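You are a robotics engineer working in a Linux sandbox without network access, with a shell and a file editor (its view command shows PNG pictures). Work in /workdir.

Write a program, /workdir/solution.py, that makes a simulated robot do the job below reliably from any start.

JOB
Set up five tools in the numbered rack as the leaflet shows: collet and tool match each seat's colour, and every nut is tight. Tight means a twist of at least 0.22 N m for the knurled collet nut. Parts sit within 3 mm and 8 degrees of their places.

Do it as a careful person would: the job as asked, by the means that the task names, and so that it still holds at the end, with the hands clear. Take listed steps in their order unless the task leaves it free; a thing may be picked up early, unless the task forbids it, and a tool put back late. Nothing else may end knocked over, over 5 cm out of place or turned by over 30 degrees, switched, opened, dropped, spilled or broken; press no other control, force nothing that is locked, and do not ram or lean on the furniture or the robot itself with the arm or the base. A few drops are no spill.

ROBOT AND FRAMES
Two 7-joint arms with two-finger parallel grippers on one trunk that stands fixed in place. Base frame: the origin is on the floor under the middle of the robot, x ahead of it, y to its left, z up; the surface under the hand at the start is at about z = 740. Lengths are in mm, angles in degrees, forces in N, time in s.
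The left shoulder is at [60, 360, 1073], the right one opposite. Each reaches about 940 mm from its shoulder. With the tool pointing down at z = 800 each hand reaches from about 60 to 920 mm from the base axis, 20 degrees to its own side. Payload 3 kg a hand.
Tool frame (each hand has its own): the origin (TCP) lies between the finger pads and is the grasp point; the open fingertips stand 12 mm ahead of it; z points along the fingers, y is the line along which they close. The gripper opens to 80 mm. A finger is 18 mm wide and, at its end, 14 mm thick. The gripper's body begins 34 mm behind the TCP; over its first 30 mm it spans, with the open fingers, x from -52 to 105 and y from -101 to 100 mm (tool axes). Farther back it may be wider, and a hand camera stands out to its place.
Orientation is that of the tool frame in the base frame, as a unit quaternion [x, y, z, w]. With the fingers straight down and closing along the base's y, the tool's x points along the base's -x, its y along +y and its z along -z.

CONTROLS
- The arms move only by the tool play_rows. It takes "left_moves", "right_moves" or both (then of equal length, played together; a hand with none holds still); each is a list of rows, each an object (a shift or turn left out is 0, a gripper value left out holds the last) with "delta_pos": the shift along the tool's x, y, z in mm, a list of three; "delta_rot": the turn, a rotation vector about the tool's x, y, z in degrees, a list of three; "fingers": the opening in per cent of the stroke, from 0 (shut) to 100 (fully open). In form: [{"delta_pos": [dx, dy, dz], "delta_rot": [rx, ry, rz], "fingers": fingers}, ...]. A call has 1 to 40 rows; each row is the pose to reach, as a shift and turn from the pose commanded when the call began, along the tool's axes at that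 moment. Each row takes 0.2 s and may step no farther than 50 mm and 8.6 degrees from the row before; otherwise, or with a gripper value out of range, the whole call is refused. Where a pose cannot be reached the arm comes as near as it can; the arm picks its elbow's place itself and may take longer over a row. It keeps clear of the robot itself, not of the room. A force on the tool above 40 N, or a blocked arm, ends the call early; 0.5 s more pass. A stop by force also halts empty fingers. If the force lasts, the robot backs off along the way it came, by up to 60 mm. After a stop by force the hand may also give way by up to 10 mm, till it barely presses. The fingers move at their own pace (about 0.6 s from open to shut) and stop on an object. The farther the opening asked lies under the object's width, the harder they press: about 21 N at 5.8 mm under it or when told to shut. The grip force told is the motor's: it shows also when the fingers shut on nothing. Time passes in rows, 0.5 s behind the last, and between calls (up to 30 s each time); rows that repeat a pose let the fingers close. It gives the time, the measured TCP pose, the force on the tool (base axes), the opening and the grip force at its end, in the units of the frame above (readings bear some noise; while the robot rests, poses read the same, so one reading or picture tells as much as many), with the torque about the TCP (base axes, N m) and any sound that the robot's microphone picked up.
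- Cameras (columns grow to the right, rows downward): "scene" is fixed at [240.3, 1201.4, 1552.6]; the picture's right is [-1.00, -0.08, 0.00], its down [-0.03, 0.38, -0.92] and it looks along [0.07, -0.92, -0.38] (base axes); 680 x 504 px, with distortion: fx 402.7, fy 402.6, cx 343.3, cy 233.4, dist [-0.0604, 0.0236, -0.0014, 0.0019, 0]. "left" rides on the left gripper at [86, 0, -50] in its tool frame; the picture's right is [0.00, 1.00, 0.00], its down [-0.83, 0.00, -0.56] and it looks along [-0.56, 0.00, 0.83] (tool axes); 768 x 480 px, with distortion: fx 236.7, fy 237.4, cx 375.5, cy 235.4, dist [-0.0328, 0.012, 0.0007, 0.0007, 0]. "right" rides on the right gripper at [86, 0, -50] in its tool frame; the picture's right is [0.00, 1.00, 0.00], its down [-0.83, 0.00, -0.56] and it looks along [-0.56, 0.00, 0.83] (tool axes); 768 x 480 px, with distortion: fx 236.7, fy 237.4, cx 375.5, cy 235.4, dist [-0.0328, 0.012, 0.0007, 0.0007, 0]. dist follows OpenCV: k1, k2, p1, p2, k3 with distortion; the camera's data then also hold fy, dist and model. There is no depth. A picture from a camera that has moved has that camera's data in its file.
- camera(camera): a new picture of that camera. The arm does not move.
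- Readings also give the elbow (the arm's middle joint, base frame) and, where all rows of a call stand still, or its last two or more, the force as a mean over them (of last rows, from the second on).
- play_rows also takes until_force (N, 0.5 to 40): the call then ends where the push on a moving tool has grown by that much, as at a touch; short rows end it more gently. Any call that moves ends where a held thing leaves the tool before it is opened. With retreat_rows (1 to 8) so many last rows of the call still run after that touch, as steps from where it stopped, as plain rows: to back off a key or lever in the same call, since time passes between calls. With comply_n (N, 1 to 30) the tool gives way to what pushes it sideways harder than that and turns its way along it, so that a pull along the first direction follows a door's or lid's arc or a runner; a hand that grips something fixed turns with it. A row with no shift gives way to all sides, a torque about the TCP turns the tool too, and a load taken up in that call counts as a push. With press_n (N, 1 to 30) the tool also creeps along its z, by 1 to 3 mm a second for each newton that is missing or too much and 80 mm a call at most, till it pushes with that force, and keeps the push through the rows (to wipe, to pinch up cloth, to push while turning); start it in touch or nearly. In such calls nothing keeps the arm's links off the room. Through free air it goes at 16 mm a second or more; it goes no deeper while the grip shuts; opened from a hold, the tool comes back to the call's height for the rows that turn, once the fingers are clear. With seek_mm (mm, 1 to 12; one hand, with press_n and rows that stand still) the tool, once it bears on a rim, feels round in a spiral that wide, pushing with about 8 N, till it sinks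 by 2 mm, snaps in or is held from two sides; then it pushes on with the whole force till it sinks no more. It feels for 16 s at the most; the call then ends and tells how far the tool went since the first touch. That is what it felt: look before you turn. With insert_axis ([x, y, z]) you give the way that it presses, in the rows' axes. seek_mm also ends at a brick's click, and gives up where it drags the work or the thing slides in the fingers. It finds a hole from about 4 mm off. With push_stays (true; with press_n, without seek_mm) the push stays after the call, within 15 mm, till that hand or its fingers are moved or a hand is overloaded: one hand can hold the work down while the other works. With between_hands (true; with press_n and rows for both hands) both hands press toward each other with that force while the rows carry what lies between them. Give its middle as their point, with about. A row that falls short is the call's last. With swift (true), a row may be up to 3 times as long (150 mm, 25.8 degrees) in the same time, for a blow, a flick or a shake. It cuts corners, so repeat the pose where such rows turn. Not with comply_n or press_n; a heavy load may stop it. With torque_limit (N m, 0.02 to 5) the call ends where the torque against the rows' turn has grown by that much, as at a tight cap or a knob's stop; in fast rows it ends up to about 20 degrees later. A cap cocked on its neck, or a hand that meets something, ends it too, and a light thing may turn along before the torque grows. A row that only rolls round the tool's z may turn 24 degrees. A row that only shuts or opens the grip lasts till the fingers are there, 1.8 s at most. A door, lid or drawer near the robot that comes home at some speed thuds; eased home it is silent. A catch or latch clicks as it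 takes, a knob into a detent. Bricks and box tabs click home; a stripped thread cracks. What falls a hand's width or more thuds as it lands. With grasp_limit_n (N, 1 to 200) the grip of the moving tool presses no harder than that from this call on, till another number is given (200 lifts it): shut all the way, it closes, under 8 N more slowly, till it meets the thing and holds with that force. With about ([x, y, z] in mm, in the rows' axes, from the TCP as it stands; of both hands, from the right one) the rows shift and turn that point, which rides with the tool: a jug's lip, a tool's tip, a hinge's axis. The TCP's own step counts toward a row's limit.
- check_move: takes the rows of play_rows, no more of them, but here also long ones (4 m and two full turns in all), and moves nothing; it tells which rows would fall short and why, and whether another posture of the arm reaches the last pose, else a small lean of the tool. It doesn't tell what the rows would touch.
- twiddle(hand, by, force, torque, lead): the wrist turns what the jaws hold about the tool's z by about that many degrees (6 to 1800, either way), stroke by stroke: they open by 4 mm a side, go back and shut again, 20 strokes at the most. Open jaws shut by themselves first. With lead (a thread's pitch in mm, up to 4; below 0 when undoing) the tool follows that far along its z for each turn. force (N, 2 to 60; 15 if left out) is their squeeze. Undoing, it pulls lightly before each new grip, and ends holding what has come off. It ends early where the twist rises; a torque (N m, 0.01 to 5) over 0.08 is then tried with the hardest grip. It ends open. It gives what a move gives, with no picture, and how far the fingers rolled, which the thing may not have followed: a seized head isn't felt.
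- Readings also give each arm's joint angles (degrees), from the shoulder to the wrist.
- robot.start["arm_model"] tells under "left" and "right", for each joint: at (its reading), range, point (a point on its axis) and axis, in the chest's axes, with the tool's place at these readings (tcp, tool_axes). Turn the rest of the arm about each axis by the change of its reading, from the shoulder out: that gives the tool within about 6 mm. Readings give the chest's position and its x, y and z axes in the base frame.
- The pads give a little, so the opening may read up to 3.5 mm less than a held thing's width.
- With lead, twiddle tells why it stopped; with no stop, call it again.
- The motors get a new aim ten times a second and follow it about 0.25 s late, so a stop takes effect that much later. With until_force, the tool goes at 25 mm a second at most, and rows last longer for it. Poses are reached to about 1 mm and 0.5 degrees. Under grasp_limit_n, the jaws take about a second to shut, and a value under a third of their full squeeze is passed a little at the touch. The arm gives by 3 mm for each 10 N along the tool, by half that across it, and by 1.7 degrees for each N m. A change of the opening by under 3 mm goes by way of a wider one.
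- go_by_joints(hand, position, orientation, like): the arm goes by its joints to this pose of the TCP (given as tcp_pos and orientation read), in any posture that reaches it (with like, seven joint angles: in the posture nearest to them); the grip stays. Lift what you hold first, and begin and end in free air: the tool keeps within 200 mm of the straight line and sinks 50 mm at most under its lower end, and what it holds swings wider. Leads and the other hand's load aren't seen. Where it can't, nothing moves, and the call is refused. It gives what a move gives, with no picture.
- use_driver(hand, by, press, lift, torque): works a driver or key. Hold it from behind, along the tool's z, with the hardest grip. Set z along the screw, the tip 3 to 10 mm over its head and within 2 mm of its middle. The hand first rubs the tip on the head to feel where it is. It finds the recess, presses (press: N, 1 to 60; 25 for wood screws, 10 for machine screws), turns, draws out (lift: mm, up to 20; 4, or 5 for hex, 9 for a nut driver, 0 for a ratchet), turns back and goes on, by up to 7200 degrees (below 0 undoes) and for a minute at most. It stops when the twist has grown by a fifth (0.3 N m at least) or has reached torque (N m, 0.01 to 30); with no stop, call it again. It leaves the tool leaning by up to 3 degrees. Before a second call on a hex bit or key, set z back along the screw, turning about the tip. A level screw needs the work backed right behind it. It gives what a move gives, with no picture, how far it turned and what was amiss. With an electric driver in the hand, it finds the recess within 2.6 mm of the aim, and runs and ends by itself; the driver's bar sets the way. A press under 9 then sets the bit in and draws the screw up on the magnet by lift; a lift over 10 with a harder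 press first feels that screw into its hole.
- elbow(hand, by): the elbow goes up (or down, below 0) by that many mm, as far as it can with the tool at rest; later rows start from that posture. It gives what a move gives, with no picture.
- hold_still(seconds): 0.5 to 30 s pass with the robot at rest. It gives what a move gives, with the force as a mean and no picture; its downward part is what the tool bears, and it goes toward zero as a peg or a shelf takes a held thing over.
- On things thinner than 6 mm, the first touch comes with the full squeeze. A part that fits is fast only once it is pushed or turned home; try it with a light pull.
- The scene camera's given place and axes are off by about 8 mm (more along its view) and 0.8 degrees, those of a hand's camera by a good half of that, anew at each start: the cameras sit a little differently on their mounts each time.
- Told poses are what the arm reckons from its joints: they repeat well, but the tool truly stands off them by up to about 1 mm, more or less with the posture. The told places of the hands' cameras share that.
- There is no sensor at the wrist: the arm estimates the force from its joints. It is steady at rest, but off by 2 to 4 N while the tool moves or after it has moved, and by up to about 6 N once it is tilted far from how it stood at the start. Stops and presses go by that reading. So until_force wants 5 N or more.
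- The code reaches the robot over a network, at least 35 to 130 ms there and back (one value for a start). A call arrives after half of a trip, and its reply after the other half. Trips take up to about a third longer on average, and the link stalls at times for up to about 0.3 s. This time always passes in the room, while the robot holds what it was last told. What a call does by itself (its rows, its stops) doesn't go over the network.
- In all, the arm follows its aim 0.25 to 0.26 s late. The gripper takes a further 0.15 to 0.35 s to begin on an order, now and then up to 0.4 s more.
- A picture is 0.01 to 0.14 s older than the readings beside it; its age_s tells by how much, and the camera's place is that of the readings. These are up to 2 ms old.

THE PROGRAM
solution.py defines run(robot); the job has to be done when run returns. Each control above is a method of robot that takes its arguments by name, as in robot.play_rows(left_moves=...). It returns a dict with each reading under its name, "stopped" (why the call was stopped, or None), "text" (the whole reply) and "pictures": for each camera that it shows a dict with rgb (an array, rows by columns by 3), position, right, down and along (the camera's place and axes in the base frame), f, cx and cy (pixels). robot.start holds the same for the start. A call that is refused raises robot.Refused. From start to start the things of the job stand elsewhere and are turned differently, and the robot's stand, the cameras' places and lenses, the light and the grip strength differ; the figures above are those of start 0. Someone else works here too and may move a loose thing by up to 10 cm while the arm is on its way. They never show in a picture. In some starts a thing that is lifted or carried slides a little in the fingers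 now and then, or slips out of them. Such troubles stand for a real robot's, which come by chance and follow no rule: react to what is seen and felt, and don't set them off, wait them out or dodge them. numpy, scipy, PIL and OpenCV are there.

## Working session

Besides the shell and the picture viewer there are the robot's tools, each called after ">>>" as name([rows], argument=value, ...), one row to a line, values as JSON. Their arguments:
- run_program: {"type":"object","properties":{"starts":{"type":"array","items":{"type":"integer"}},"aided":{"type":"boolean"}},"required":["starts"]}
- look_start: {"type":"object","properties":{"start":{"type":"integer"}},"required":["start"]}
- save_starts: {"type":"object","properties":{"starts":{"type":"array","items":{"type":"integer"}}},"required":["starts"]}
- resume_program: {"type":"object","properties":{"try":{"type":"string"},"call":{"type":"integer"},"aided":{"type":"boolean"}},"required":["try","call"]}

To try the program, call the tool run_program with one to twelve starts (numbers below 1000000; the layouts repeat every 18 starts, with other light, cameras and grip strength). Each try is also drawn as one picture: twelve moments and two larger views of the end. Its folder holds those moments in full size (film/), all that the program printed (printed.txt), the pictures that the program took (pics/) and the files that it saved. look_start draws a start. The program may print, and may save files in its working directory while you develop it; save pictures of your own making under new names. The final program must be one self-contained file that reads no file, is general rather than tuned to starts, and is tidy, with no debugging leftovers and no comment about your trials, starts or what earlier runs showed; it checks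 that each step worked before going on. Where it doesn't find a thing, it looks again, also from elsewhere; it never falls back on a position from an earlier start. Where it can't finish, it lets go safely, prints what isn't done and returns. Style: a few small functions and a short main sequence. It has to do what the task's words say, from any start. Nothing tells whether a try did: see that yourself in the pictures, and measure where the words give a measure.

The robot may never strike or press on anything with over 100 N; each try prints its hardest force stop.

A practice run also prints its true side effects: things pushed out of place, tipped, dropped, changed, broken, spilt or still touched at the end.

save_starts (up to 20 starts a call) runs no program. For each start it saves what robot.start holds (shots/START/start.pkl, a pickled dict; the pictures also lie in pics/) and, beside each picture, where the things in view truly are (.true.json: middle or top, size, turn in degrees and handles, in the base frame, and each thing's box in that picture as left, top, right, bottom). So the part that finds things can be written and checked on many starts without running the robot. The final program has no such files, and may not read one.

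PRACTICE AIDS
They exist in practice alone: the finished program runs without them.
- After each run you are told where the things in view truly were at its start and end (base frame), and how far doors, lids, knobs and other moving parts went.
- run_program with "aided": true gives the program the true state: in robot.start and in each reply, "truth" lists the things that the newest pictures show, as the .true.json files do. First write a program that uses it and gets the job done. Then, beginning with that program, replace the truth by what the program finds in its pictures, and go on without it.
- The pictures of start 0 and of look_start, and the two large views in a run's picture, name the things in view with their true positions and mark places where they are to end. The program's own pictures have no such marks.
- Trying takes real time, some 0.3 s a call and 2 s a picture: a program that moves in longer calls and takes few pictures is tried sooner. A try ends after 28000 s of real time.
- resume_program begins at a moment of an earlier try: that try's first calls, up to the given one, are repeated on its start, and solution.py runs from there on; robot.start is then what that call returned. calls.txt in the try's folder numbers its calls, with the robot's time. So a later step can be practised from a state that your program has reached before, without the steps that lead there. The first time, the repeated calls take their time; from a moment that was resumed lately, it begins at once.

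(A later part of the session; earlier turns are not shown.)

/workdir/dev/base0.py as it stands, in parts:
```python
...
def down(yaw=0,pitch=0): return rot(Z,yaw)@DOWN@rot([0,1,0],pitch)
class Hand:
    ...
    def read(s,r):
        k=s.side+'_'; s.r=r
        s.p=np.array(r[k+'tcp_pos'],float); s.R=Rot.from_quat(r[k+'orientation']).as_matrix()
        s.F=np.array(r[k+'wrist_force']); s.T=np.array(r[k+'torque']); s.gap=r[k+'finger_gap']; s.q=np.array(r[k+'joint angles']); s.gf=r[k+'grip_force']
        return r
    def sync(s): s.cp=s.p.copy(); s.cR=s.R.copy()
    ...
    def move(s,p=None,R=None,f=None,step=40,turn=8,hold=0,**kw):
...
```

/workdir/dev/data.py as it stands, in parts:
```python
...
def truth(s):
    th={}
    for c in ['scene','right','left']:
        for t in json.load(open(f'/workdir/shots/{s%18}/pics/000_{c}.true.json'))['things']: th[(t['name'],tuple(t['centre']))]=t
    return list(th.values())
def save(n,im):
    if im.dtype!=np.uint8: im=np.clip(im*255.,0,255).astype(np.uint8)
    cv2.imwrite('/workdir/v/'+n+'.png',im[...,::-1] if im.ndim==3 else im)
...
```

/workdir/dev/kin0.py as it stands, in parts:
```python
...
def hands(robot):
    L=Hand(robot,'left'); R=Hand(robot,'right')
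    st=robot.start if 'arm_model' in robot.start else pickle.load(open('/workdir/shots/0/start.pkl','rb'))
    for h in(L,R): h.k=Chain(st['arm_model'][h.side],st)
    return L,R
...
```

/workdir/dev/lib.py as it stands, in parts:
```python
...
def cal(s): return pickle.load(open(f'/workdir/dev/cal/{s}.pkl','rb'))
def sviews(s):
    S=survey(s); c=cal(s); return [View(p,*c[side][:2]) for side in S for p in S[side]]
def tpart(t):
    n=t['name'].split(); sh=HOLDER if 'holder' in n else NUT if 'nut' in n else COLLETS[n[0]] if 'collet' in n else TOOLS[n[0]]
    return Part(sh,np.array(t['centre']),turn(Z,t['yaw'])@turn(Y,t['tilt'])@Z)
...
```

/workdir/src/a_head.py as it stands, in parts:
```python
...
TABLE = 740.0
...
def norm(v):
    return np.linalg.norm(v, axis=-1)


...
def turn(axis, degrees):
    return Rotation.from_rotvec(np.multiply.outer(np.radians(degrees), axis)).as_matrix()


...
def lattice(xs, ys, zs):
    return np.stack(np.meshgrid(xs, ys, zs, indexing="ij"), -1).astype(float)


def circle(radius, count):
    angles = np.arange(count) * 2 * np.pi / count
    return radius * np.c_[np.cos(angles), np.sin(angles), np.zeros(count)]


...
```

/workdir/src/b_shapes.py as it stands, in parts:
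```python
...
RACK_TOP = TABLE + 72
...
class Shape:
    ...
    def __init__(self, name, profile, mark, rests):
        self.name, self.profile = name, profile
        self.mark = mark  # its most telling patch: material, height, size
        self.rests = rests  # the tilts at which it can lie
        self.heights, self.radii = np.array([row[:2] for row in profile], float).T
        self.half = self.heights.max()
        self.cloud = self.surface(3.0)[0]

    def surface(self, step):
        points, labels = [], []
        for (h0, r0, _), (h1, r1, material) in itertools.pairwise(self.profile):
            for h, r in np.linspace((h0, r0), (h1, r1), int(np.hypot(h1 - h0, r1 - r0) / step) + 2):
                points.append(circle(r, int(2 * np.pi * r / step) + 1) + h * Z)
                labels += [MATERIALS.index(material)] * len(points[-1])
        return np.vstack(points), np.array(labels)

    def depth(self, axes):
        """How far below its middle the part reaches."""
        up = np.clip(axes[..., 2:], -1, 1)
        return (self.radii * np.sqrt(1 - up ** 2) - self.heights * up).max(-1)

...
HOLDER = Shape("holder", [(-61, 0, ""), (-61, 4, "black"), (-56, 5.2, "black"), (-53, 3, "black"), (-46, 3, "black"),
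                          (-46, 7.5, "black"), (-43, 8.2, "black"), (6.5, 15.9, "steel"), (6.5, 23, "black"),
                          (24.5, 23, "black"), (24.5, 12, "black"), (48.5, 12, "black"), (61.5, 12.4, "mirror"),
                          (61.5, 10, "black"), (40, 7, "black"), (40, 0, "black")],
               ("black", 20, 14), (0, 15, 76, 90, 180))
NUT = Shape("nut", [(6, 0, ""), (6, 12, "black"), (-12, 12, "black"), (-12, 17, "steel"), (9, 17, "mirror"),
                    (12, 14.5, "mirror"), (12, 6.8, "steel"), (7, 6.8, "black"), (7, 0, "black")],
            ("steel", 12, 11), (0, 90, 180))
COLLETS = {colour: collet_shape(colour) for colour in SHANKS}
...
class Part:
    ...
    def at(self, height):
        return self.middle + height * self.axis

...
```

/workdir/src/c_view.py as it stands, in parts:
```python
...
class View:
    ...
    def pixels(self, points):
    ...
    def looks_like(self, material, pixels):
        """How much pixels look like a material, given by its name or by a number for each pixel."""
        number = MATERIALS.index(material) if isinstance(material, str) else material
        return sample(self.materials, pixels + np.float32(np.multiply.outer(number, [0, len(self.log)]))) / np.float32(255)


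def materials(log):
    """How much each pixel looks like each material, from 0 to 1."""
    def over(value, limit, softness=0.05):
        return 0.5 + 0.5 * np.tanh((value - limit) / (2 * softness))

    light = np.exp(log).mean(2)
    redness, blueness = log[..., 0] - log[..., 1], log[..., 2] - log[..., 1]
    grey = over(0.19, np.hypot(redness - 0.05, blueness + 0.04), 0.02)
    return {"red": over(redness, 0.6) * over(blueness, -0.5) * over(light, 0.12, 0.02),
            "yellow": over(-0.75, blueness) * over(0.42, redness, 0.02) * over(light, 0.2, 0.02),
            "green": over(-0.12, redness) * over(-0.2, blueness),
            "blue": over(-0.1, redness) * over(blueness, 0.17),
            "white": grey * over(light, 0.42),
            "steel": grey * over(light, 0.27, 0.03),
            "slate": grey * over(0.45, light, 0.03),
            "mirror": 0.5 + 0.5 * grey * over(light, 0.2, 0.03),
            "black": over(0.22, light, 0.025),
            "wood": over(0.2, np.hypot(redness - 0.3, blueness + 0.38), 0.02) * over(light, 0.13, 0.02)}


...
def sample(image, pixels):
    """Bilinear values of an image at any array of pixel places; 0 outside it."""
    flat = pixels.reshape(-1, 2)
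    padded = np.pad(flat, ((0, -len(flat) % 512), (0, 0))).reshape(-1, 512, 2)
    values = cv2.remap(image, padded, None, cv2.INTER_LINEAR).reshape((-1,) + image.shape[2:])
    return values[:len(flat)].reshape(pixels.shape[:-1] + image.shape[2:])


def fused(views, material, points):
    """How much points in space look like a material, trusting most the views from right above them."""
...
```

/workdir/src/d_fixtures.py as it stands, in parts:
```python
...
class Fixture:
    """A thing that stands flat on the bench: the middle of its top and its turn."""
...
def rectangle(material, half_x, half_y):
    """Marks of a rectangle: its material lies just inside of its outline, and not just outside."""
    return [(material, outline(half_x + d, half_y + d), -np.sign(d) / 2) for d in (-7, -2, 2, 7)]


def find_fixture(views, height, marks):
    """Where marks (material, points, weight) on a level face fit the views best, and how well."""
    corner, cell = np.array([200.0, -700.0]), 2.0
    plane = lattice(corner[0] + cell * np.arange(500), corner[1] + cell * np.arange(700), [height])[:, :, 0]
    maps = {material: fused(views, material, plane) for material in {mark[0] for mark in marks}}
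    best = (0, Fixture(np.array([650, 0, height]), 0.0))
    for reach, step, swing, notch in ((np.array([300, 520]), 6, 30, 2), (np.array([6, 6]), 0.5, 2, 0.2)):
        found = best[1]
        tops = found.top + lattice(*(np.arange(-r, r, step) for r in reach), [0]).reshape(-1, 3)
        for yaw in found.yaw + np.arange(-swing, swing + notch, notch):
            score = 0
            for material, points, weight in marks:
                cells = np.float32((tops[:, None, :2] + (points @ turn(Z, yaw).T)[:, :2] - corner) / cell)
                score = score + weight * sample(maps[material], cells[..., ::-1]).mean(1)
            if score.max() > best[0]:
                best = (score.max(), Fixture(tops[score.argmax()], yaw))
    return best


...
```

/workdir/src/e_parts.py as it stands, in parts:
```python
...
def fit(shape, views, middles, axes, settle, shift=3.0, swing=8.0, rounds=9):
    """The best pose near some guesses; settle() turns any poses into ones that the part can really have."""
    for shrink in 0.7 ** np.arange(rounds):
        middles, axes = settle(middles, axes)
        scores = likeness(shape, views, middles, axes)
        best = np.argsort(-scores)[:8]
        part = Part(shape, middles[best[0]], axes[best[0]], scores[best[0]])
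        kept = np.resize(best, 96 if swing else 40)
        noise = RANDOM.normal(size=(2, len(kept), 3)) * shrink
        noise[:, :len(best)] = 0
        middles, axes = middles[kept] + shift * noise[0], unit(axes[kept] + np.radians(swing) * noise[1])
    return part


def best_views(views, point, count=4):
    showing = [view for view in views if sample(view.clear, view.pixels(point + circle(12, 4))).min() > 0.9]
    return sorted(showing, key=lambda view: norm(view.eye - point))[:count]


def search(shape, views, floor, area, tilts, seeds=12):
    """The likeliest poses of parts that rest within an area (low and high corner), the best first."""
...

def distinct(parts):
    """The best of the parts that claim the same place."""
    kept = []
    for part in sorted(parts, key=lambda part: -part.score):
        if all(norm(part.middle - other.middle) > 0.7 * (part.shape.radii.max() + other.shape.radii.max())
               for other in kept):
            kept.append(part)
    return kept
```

View /workdir/v/a.png

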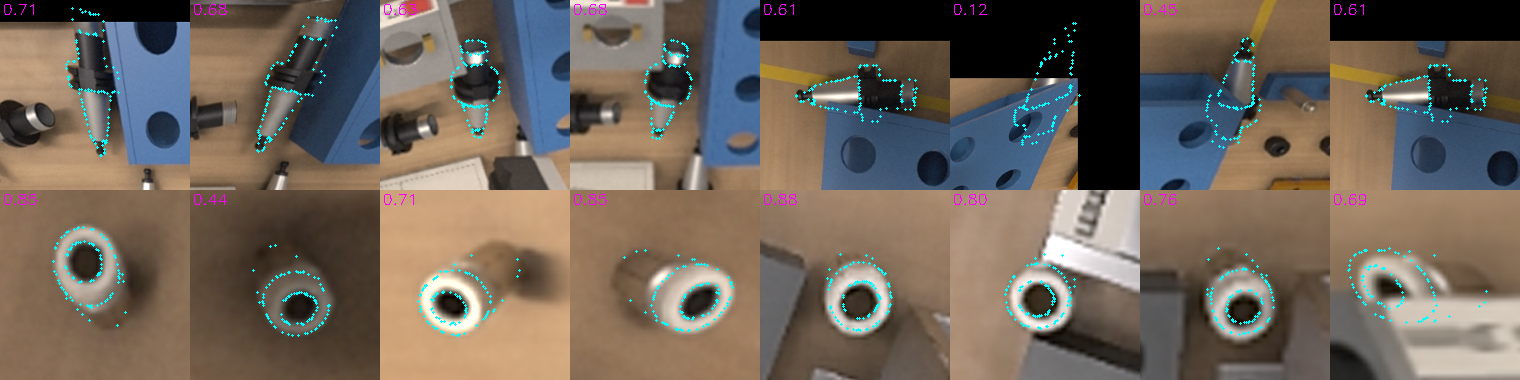

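```bash
cd /workdir; python3 - <<'EOF'
p='/workdir/src/c_view.py'; s=open(p).read()
s=s.replace('''    light = np.exp(log).mean(2)
    redness, blueness = log[..., 0] - log[..., 1], log[..., 2] - log[..., 1]
    grey = over(0.19, np.hypot(redness - 0.05, blueness + 0.04), 0.02)
''','''    light = np.exp(log).mean(2)
    redness, blueness = log[..., 0] - log[..., 1], log[..., 2] - log[..., 1]
    grey = over(0.19, np.hypot(redness - 0.05, blueness + 0.04), 0.02)
    wood = over(0.2, np.hypot(redness - 0.3, blueness + 0.38), 0.02) * over(light, 0.11, 0.015)
    lit, area = (cv2.GaussianBlur(image, None, 25) + 0.02 for image in (wood * light / 0.48, wood))
    light = light / (lit / area) ** 0.8  # the wood nearby tells how deep the shade is
''')
s=s.replace('''            "wood": over(0.2, np.hypot(redness - 0.3, blueness + 0.38), 0.02) * over(light, 0.13, 0.02)}''','''            "wood": wood}''')
open(p,'w').write(s)

p='/workdir/src/d_fixtures.py'; s=open(p).read()
s=s.replace('''    for reach, step, swing, notch in ((np.array([300, 520]), 6, 30, 2), (np.array([6, 6]), 0.5, 2, 0.2)):''','''    for reach, step, swing, notch in (((300, 560), 8, 30, 3), ((9, 9), 0.5, 3, 0.2)):''')
s+='''

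class Bench:
    """The fixtures and the loose parts on the bench, with a map of how high things reach."""
    CORNER, CELL = np.array([150.0, -800.0]), 2.0
    GRID = lattice(CORNER[0] + CELL * np.arange(500), CORNER[1] + CELL * np.arange(820), [TABLE])[:, :, 0]

    def __init__(self, views, rack):
        self.rack, self.loose, self.seated = rack, [], []
        self.solid = np.float32(self.GRID[..., 2])
        self.clutter = self.solid.copy()
        self.add(rack, 43, 191)
        self.add(rack, 13, 215, -60)
        self.add(rack, 9, 175, 7)
        score, self.stand = find_fixture(views, TABLE + 18, rectangle("slate", 119, 47))
        self.add(self.stand, 120, 48)
        self.info = [score, self.stand]  # DEV
        score, block = find_fixture(views, RACK_TOP, rectangle("blue", 104, 74.5))
        self.info += [score, block]  # DEV
        if score > 0.3:
            self.add(block, 105, 75.5)
        foot = lattice([0], np.linspace(-200, 200, 21), [0]).reshape(-1, 3)
        ends = lattice([10, 20], [-222, -215, 215, 222], [0]).reshape(-1, 3)
        marks = [("white", foot + d * X, np.sign(d) / 2) for d in (-9, -3, 3, 9)] + [("wood", ends, 0.3)]
        score, leaflet = find_fixture(views, TABLE, marks + [("white", foot + 130 * X, 0.5)])
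        self.info += [score, leaflet]  # DEV
        if score > 0.9:
            self.add(Fixture(leaflet.at(146 * X), leaflet.yaw), 150, 216, 260, slope=np.tan(np.radians(60)))

    def add(self, fixture, half_x, half_y, height=0, slope=0):
        local = (self.GRID - fixture.top) @ turn(Z, fixture.yaw)
        inside = (abs(local[..., :2]) <= [half_x, half_y]).all(2)
        self.solid = np.maximum(self.solid, np.float32(inside * (fixture.top[2] + height + slope * local[..., 0])))

    def cells(self, points):
        cells = np.rint((points[..., :2] - self.CORNER) / self.CELL).astype(int)
        return tuple(np.moveaxis(np.clip(cells, 0, np.array(self.solid.shape) - 1), -1, 0))

    def floor(self, points):
        return self.solid[self.cells(points)]

    def relief(self, without=()):
        heights = np.maximum(self.solid, self.clutter)
        for part in self.loose + self.seated:
            if part not in without:
                cloud = part.cloud()
                np.maximum.at(heights, self.cells(cloud), np.float32(cloud[:, 2]))
        return heights

    def note_clutter(self, views):
        """Whatever else hides the wood from every side is taken to stand there."""
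        self.clutter[:] = TABLE
        standing = ~ndimage.binary_dilation(self.relief() > TABLE, disc(8))
        for height in range(4, 61, 8):
            points = self.GRID[standing] + height * Z
            bare = [sample(v.clear, p) * (v.looks_like("wood", p) + v.looks_like("yellow", p))
                    for v in views for p in [v.pixels(points)]]
            standing[standing] = np.max(bare, 0) < 0.6
            standing = ndimage.binary_opening(standing, disc(1))
            self.clutter[ndimage.binary_dilation(standing, disc(2))] = TABLE + height + 6

    def best_views(self, views, point, count=4):
        """The nearest views that have a free line of sight to a point."""
        def shows(view):
            line = np.linspace(point + 12 * Z, view.eye, 60)
            return sample(view.clear, view.pixels(point + circle(9, 4))).min() > 0.9 and all(line[:, 2] > self.floor(line))

        return sorted(filter(shows, views), key=lambda view: norm(view.eye - point))[:count]
'''
open(p,'w').write(s)

p='/workdir/src/e_parts.py'; s=open(p).read()
a=s.index('def best_views'); b=s.index('def distinct')
s=s[:a]+'''def search(shape, views, bench, area, tilts, seeds=60):
    """The likeliest poses of parts that rest within an area (low and high corner), the best first."""
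    material, height, size = shape.mark
    ground = lattice(*(np.arange(low, high, 3) for low, high in zip(*area)), [0])[:, :, 0]
    ground[..., 2] = bench.floor(ground)
    axes = np.vstack([circle(np.sin(t), int(1 + 23.9 * np.sin(t))) + np.cos(t) * Z for t in np.radians(tilts)])
    lifts = np.unique(np.rint((shape.depth(axes) + height * axes[:, 2]) / 4) * 4)
    marks = np.max([fused(views, material, ground + lift * Z) for lift in lifts], 0)
    marks = ndimage.gaussian_filter(marks * (ground[..., 2] < RACK_TOP + 10), size / 6)
    promise = marks - 0.7 * ndimage.gaussian_filter(marks, size) - 0.2 * (ground[..., 2] > TABLE)
    offsets = lattice(*[np.linspace(-0.6, 0.6, 3) * size] * 2, [0]).reshape(-1, 1, 3)
    found = []
    while len(found) < seeds and promise.max() > 0.06:
        seed = ground[np.unravel_index(promise.argmax(), promise.shape)]
        promise[norm(ground - seed) < 1.6 * size] = 0
        if near := bench.best_views(views, seed + lifts[0] * Z):
            middles = (seed + offsets - height * axes).reshape(-1, 3)
            found.append(fit(shape, near, middles, np.tile(axes, (9, 1)), resting(shape, seed[2]), swing=8 * (len(axes) > 1)))
    return distinct(found)


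def resting(shape, level):
    return lambda middles, axes: (np.c_[middles[:, :2], level + shape.depth(axes)], axes)


'''+s[b:]
s=s.replace('''        kept = np.resize''','''        if part.score < 0.4 - 0.25 * shrink:
            break
        kept = np.resize''')
s=s[:s.index('def distinct')]+'''def distinct(parts):
    """Of parts that claim the same room, the one that shows best; a holder goes before smaller parts."""
    kept = []
    for part in sorted(parts, key=lambda part: -part.score - 0.1 * (part.shape is HOLDER)):
        if not any(overlap(part, other) for other in kept):
            kept.append(part)
    return kept


def overlap(one, other):
    (a, a_radii), (b, b_radii) = one.core(), other.core()
    return (norm(a[:, None] - b) < 0.55 * (a_radii[:, None] + b_radii)).any()
'''
open(p,'w').write(s)
p='/workdir/src/b_shapes.py'; s=open(p).read()
s+='''
    def core(self):
        """Points along the axis and the part's radius at each."""
        heights = np.linspace(-0.7, 0.7, 9) * self.shape.half
        cloud = self.shape.cloud
        return self.at(heights[:, None]), np.array([norm(cloud[abs(cloud[:, 2] - h) < 2, :2]).max() for h in heights])
'''
s=s.replace('self.surface(3.0)','self.surface(2.0)')
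open(p,'w').write(s)
open('/workdir/src/a_head.py','a').write('''

def disc(radius):
    return np.uint8(np.hypot(*np.ogrid[-radius:radius + 1, -radius:radius + 1]) < radius + 0.5)
''')
EOF
cat > dev/t_det.py <<'EOF'
from lib import *
for s in map(int,sys.argv[1:]):
    V=sviews(s); T=[tpart(t) for t in truth(s)]; t0=time.time(); r=cal(s)['left'][2]; B=Bench(V,r); t1=time.time()
    print('START',s,' '.join(f'{B.info[i]:.2f}{(B.info[i+1].top-r.top)[:2].round()}{B.info[i+1].yaw:.1f}' for i in(0,2,4)),end=' ')
    F=distinct([p for sh in [HOLDER,NUT,*COLLETS.values()] for p in search(sh,V,B,((260,-600),(980,640)),sh.rests if sh is HOLDER else (0,)) if p.score>.4]); o=''
    for sh in [HOLDER,NUT,*COLLETS.values()]:
        n=5 if sh in(HOLDER,NUT) else 1; G=[f for f in F if f.shape is sh]; B.loose+=G[:n]
        miss=[p.middle[:2] for p in T if p.shape is sh and not any(norm(p.middle-f.middle)<12 for f in G[:n])]
        o+=f' {sh.name[:3]} '+'/'.join(f'{f.score:.2f}' for f in G[n-1:n+1])+(f' MISS{miss}' if miss else '')
    B.loose+=[p for p in T if 'tool' in p.shape.name]
    B.note_clutter(V); print(f'{t1-t0:.0f}s {time.time()-t1:.0f}s\n   ',o)
    save(f'rel{s}',(B.relief()-725)/110)
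    pickle.dump((B.solid,B.clutter,[(p.shape.name,p.middle,p.axis) for p in B.loose]),open(f'cal/b{s}.pkl','wb'))
EOF
cd dev; export OMP_NUM_THREADS=1;  python3 t_det.py 0 1 2 3 4 5 6 7 8 > /tmp/a 2>&1 & python3 t_det.py 9 10 11 12 13 14 15 16 17 > /tmp/b 2>&1; wait; cat /tmp/a /tmp/b; cd ../v; python3 ../mont.py a.png 3 0.6 rel0.png rel6.png rel8.png rel11.png rel12.png rel15.png
```

```text
START 0 0.84[  77. -274.]0.0 0.68[ 64. 310.]0.0 1.42[251. 104.]-2.4 4s 16s
     hol 0.58/0.45 nut  red 0.81 yel 0.82 gre 0.78 blu 0.60/0.59 whi 0.42/0.41 MISS[array([714., 202.])]
START 1 0.72[  76. -274.]-0.6 0.65[ 65. 310.]0.0 1.69[252.   9.]0.0 4s 14s
     hol 0.70/0.54 nut 0.61/0.40 red 0.79/0.51 yel 0.79/0.46 gre 0.74 blu 0.81/0.53 whi 0.79/0.50
START 2 0.76[  74. -273.]0.0 0.66[ 65. 309.]0.0 1.69[236.  11.]0.0 4s 15s
     hol 0.62/0.49 nut 0.66/0.47 red 0.83/0.54 yel 0.80/0.43 gre 0.81 blu 0.85/0.50 whi 0.82/0.44
START 3 0.78[  75. -273.]0.0 0.72[ 64. 310.]0.0 1.61[242. -19.]1.2 4s 14s
     hol 0.65/0.43 nut 0.61/0.47 red 0.72/0.59 yel 0.88 gre 0.72 blu 0.73/0.50 whi 0.46 MISS[array([472., -38.])]
START 4 0.76[  73. -274.]0.0 0.71[ 64. 312.]0.0 1.66[231.  20.]0.4 4s 13s
     hol 0.69 nut 0.63/0.42 red 0.77/0.55 yel 0.77/0.50 gre 0.72 blu 0.79/0.53 whi 0.44/0.43 MISS[array([479.,  17.])]
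START 5 0.78[  76. -274.]0.0 0.60[ 65. 310.]0.0 1.62[251.  -0.]1.8 4s 14s
     hol 0.70/0.48 nut 0.63/0.51 red 0.81/0.45 yel 0.84/0.44 gre 0.80 blu 0.79/0.56 whi 0.43/0.42 MISS[array([ 727., -165.])]
START 6 0.69[  68. -271.]0.0 0.71[ 63. 309.]0.0 1.51[238. -21.]0.0 4s 14s
     hol 0.64/0.41 nut 0.41 red 0.75 yel 0.58 gre 0.57 blu 0.73/0.55 whi 0.50/0.50 MISS[array([ 577., -404.])]
START 7 0.78[  72. -271.]0.0 0.66[ 65. 309.]0.0 1.67[236.   7.]1.8 4s 12s
     hol 0.65/0.44 nut 0.55/0.42 red 0.72 yel 0.79 gre 0.66 blu 0.67/0.58 whi 0.80/0.41
START 8 0.81[  74. -274.]0.0 0.73[ 65. 311.]0.0 1.61[228.  15.]-1.8 4s 13s
     hol 0.61/0.40 nut 0.64/0.44 red 0.74 yel 0.77/0.40 gre 0.77 blu 0.75/0.63 whi 0.77/0.59
START 9 0.75[  75. -274.]0.0 0.64[ 64. 311.]0.0 1.69[241.  65.]-3.4 4s 15s
     hol 0.67/0.40 nut 0.60/0.42 red 0.83/0.63 yel  MISS[array([483., -34.])] gre 0.70 blu 0.71/0.51 whi 0.46/0.44 MISS[array([725., -25.])]
START 10 0.83[  73. -273.]0.0 0.74[ 64. 311.]0.0 1.55[250.  25.]-1.0 4s 13s
     hol 0.65/0.44 nut 0.60/0.41 red 0.82/0.59 yel 0.82 gre 0.75 blu 0.69/0.50 whi 0.77/0.42
START 11 0.68[  75. -276.]0.0 0.59[ 64. 310.]0.0 1.53[232.  45.]6.4 4s 13s
     hol 0.61/0.56 MISS[array([666., -11.]), array([624., 217.])] nut 0.61 red 0.78/0.49 yel 0.82/0.42 gre 0.70/0.42 blu 0.69/0.48 whi 0.46/0.43 MISS[array([ 538., -213.])]
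START 12 0.78[  75. -275.]-0.2 0.61[ 64. 310.]0.0 1.46[239.  40.]-1.8 4s 14s
     hol 0.69/0.47 nut 0.64/0.45 red 0.80/0.49 yel 0.77/0.46 gre 0.73 blu 0.84/0.52 whi 0.82/0.49
START 13 0.81[  75. -274.]0.0 0.62[ 64. 311.]0.0 1.37[ 242. -122.]3.2 4s 14s
     hol 0.66/0.44 nut 0.66/0.50 red 0.89/0.46 yel 0.89 gre 0.75 blu 0.80/0.56 whi 0.60/0.43 MISS[array([ 524., -224.])]
START 14 0.81[  72. -273.]0.0 0.67[ 65. 311.]0.0 1.66[245.  -9.]0.4 4s 13s
     hol 0.66/0.47 nut 0.63/0.45 red 0.83 yel 0.85 gre 0.73/0.42 blu 0.76/0.56 whi 0.46/0.46 MISS[array([ 442., -370.])]
START 15 0.75[  74. -273.]0.0 0.54[ 65. 312.]0.0 1.62[249.  19.]0.8 4s 15s
     hol 0.67/0.46 nut  red 0.82/0.61 yel 0.83 gre 0.79/0.41 blu 0.81/0.55 whi 0.47/0.42 MISS[array([488.,  52.])]
START 16 0.62[  70. -271.]0.0 0.77[ 65. 309.]0.0 1.60[249.  -2.]-2.2 4s 13s
     hol 0.63 nut 0.49/0.43 red 0.75 yel 0.60 gre 0.49/0.44 blu 0.60/0.60 whi 0.60/0.49
START 17 0.78[  74. -274.]-0.6 0.55[ 62. 310.]0.0 1.60[231. -62.]-2.0 4s 14s
     hol 0.64/0.47 nut 0.40 red 0.74/0.53 yel 0.63 gre 0.72 blu 0.64/0.52 whi 0.82/0.42
```

View /workdir/v/a.png

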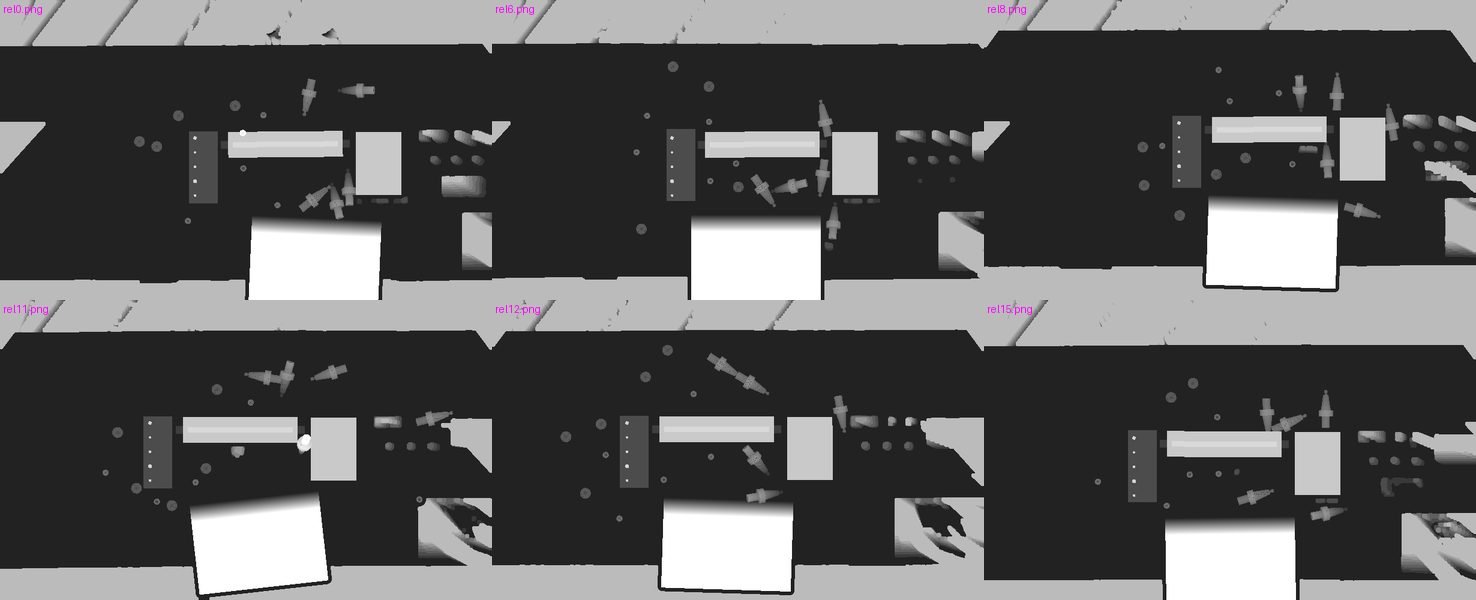

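```bash
cd /workdir; cat > dev/e12.py <<'EOF'
def run(robot):
    L,R=hands(robot)
    np.set_printoptions(precision=1)
    def e(): return (L.p-L.cp).round(1)
    def re(): return np.degrees(Rot.from_matrix(L.R@L.cR.T).as_rotvec())
    for P in ([600,200,960],[630,-50,960]):
      P=np.array(P,float)
      for rep in range(3):
        L.move(P+[40*rep,30,50],down(0)); L.move(P); o=[e()]; r=[re()]
        for k in range(1,7): L.move(P-Z*k*(4,4,1.2)[rep],step=2); o.append(e()); r.append(re())
        print(*o); print('     rot',*r)
    L.move([1100,200,960]); sh(L,'far'); L.sync(); L.move([700,200,960]); sh(L,'back'); print(re())
    print({k:v for k,v in robot.check_move(left_moves=[{'delta_pos':[-400,0,0]}]).items() if k not in('pictures',) and not k.startswith(('left_','right_'))})
EOF
cat dev/base0.py dev/kin0.py dev/e12.py > solution.py
```

```text
(no output)
```

>>> run_program(starts=[1], aided=true)

```text
start 1: the program ran to its end; ended at 54 s after 51 calls; force stops 0; side effects: none; picture: runs/018_start1/film.png
truly, at the start (base frame, mm): tool holder middle [900.0, 268.0, 760.0], turned 113.0 degrees; red collet middle [862.0, -408.0, 756.0], turned -35.0 degrees; red banded ball mill middle [655.0, -351.0, 781.0], turned -90.0 degrees; tool holder middle [730.0, 152.0, 762.0], turned -176.0 degrees; yellow collet middle [443.0, -63.0, 756.0], turned -57.0 degrees; yellow banded spot drill middle [607.0, -351.0, 781.0], turned -90.0 degrees; tool holder middle [743.0, 6.0, 762.0], turned 69.0 degrees; green collet middle [910.0, -414.0, 756.0], turned -154.0 degrees; green banded chamfer mill middle [703.0, -351.0, 781.0], turned -90.0 degrees; tool holder middle [696.0, 393.0, 762.0], turned 36.0 degrees; blue collet middle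 [676.0, -111.0, 756.0], turned -65.0 degrees; blue banded twist drill middle [751.0, -351.0, 781.0], turned -90.0 degrees; tool holder middle [455.0, 232.0, 762.0], turned 83.0 degrees; white collet middle [766.0, -492.0, 756.0], turned 24.0 degrees; white banded end mill middle [559.0, -351.0, 781.0], turned -90.0 degrees; knurled collet nut middle [667.0, -434.0, 752.0], turned 103.0 degrees
truly, at the end (base frame, mm): tool holder middle [900.0, 268.0, 760.0], turned 113.0 degrees; red collet middle [862.0, -408.0, 756.0], turned -35.0 degrees; red banded ball mill middle [655.0, -351.0, 781.0], turned -90.0 degrees; tool holder middle [730.0, 152.0, 762.0], turned -176.0 degrees; yellow collet middle [443.0, -63.0, 756.0], turned -57.0 degrees; yellow banded spot drill middle [607.0, -351.0, 781.0], turned -90.0 degrees; tool holder middle [743.0, 6.0, 762.0], turned 69.0 degrees; green collet middle [910.0, -414.0, 756.0], turned -154.0 degrees; green banded chamfer mill middle [703.0, -351.0, 781.0], turned -90.0 degrees; tool holder middle [696.0, 393.0, 762.0], turned 36.0 degrees; blue collet middle [676.0, -111.0, 756.0], turned -65.0 degrees; blue banded twist drill middle [751.0, -351.0, 781.0], turned -90.0 degrees; tool holder middle [455.0, 232.0, 762.0], turned 83.0 degrees; white collet middle [766.0, -492.0, 756.0], turned 24.0 degrees; white banded end mill middle [559.0, -351.0, 781.0], turned -90.0 degrees; knurled collet nut middle [667.0, -434.0, 752.0], turned 103.0 degrees
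 'left hand would fall short': 'row 1 (row 1: the arm is stretched; short by 257.0 mm and 0.0 degrees; no clear posture reaches the last pose from here)', 'truth': [{'name': 'tool holder', 'centre': [900.0, 268.0, 760.0], 'size': [43.0, 46.0, 122.0], 'yaw': 113.0, 'tilt': 76, 'foot_top_z': [724.0, 795.0]}, {'name': 'red collet', 'centre': [862.0, -408.0, 756.0], 'size': [19.0, 19.0, 32.0], 'yaw': -35.0, 'tilt': 0, 'foot_top_z': [740.0, 772.0]}, {'name': 'red banded ball mill', 'centre': [655.0, -351.0, 781.0], 'size': [8.0, 8.0, 75.0], 'yaw': -90.0, 'tilt': 0, 'foot_top_z': [744.0, 819.0]}, {'name': 'tool holder', 'centre': [730.0, 152.0, 762.0], 'size': [43.0, 46.0, 122.0], 'yaw': -176.0, 'tilt': 90, 'foot_top_z': [740.0, 783.0]}, {'name': 'yellow collet', 'centre': [443.0, -63.0, 756.0], 'size': [19.0, 19.0, 32.0], 'yaw': -57.0, 'tilt': 0, 'foot_top_z': [740.0, 772.0]}, {'name': 'yellow banded spot drill', 'centre': [607.0, -351.0, 781.0], 'size': [6.0, 6.0, 75.0], 'yaw': -90.0, 'tilt': 0, 'foot_top_z': [744.0, 819.0]}, {'name': 'tool holder', 'centre': [743.0, 6.0, 762.0], 'size': [43.0, 46.0, 122.0], 'yaw': 69.0, 'tilt': 90, 'foot_top_z': [740.0, 783.0]}, {'name': 'green collet', 'centre': [910.0, -414.0, 756.0], 'size': [19.0, 19.0, 32.0], 'yaw': -154.0, 'tilt': 0, 'foot_top_z': [740.0, 772.0]}, {'name': 'green banded chamfer mill', 'centre': [703.0, -351.0, 781.0], 'size': [12.0, 12.0, 75.0], 'yaw': -90.0, 'tilt': 0, 'foot_top_z': [744.0, 819.0]}, {'name': 'tool holder', 'centre': [696.0, 393.0, 762.0], 'size': [43.0, 46.0, 122.0], 'yaw': 36.0, 'tilt': 90, 'foot_top_z': [740.0, 783.0]}, {'name': 'blue collet', 'centre': [676.0, -111.0, 756.0], 'size': [19.0, 19.0, 32.0], 'yaw': -65.0, 'tilt': 0, 'foot_top_z': [740.0, 772.0]}, {'name': 'blue banded twist drill', 'centre':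 [751.0, -351.0, 781.0], 'size': [7.0, 7.0, 75.0], 'yaw': -90.0, 'tilt': 0, 'foot_top_z': [744.0, 819.0]}, {'name': 'tool holder', 'centre': [455.0, 232.0, 762.0], 'size': [43.0, 46.0, 122.0], 'yaw': 83.0, 'tilt': 90, 'foot_top_z': [740.0, 783.0]}, {'name': 'white collet', 'centre': [766.0, -492.0, 756.0], 'size': [19.0, 19.0, 32.0], 'yaw': 24.0, 'tilt': 0, 'foot_top_z': [740.0, 772.0]}, {'name': 'white banded end mill', 'centre': [559.0, -351.0, 781.0], 'size': [10.0, 10.0, 75.0], 'yaw': -90.0, 'tilt': 0, 'foot_top_z': [744.0, 819.0]}, {'name': 'knurled collet nut', 'centre': [667.0, -434.0, 752.0], 'size': [34.0, 34.0, 24.0], 'yaw': 103.0, 'tilt': 0, 'foot_top_z': [740.0, 764.0]}]}
```

```bash
cd /workdir && ls && ls src dev && wc -l src/*.py dev/*.py && head -16 runs/018_start1/printed.txt | cut -c1-250
```

```text
dev
mont.py
pics
runs
shots
solution.py
src
start0
tab.py
v
dev:
ba.py
base0.py
cal
cal_test.py
data.py
e1.py
e10.py
e11.py
e12.py
e2.py
e3.py
e4.py
e5.py
e6.py
e7.py
e8.py
e9.py
fix0_left.npy
fix0_right.npy
kin0.py
lib.py
t_cal.py
t_det.py
vis0.py

src:
a_head.py
b_shapes.py
c_view.py
d_fixtures.py
e_parts.py
   59 src/a_head.py
  117 src/b_shapes.py
   81 src/c_view.py
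  156 src/d_fixtures.py
   77 src/e_parts.py
   52 dev/ba.py
   37 dev/base0.py
   32 dev/cal_test.py
   17 dev/data.py
   13 dev/e1.py
   15 dev/e10.py
   10 dev/e11.py
   13 dev/e12.py
   26 dev/e2.py
   22 dev/e3.py
   32 dev/e4.py
   18 dev/e5.py
   32 dev/e6.py
   21 dev/e7.py
   23 dev/e8.py
   21 dev/e9.py
   58 dev/kin0.py
   18 dev/lib.py
   11 dev/t_cal.py
   13 dev/t_det.py
   40 dev/vis0.py
 1014 total
[-0.5  0.1 -0.2] [ 0.  -0.3 -0.4] [-0.1 -0.1 -0.1] [ 0.  -0.3  0.2] [ 0.2 -0.1 -0.6] [-0.3 -0.3 -0.2] [-0.1 -0.4 -0.1]
     rot [-0.  -0.1  0.2] [-0.1 -0.1  0.2] [-0.1 -0.1  0.2] [-0.1 -0.1  0.2] [-0.1 -0.1  0.2] [-0.1 -0.   0.2] [-0.1 -0.1  0.2]
[-0.5  0.   0.2] [-0.5 -0.1 -0.7] [-0.5 -0.2  0.4] [-0.2 -0.2 -0.5] [-0.3 -0.4  0. ] [-0.1 -0.5  0. ] [-0.2 -0.3 -0.1]
     rot [-0.1 -0.2  0.2] [-0.1  0.   0.2] [-0.1 -0.1  0.2] [-0.1 -0.1  0.2] [-0.1 -0.1  0.2] [-0.1 -0.1  0.2] [-0.1 -0.1  0.2]
[ 0.  -0.4  0. ] [ 0.3 -0.7  0. ] [ 0.2 -0.5  0.2] [ 0.  -0.4  0.4] [ 0.  -0.5 -0.7] [ 0.  -0.5 -0.5] [ 0.  -0.5 -0.4]
     rot [-0.1 -0.1  0.2] [-0.1 -0.1  0.2] [-0.1 -0.1  0.2] [-0.1 -0.1  0.2] [-0.1  0.   0.2] [-0.1 -0.1  0.2] [-0.1 -0.1  0.2]
[ 0.2 -0.4 -0.1] [ 0.3 -0.1  0.1] [ 0.2 -0.1  0.2] [0.2 0.1 0. ] [-0.4 -0.4  0.1] [ 0.3  0.  -0.4] [ 0.3 -0.1  0. ]
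     rot [-0.   0.   0.1] [-0.1  0.   0.1] [-0.1  0.   0.1] [-0.1  0.   0.1] [-0.1  0.   0.1] [-0.1  0.   0.1] [-0.1  0.   0.1]
[ 0.  -0.4  0.4] [ 0.2  0.  -0.7] [ 0.2 -0.1 -0.4] [ 0.7 -0.2  0.1] [-0.4 -0.4  0.3] [-0.1 -0.2 -0.3] [-0.2 -0.1  0. ]
     rot [ 0.  -0.1  0.2] [-0.1  0.   0.1] [-0.1  0.   0.1] [-0.1  0.   0.1] [-0.1  0.   0.1] [-0.1  0.   0.1] [-0.1  0.   0.1]
[ 0.4  0.8 -0.2] [0.1 0.3 0. ] [0.  0.5 0.2] [0.1 0.5 0.1] [-0.1  0.3  0.5] [0.  0.3 0.4] [ 0.1 -0.1  0.3]
     rot [ 0.  -0.2  0.2] [-0.1  0.   0.1] [-0.1  0.   0.1] [-0.1  0.   0.1] [-0.1  0.   0.1] [-0.1  0.   0.1] [-0.1  0.   0.1]
far t=51.2 p=[793.2  37.9 955.4] e=[-306.8 -162.1   -4.6] F=[ 0.7 -2.   0.6] T=[0.4 0.1 0.1] gap=80.0 gf=0.0 q7=29.7 {'left hand out of reach, approached as far as the arm can': 'row 5 (row 5: the arm is stretched; short by 5.0 mm and 0.0 degrees)'}
back t=54.0 p=[700.9 197.8 960.4] e=[ 0.9 -2.2  0.4] F=[-2.4 -0.5  1.2] T=[ 0.2 -0.2  0.1] gap=80.0 gf=0.1 q7=34.2 {}
[0.1 0.1 0.1]
{'stopped': None, 'text': 'left hand would fall short: row 1 (row 1: the arm is stretched; short by 257.0 mm and 0.0 degrees; no clear posture reaches the last pose from here)', 'left hand would fall short': 'row 1 (row 1: the arm is stretched; short
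```

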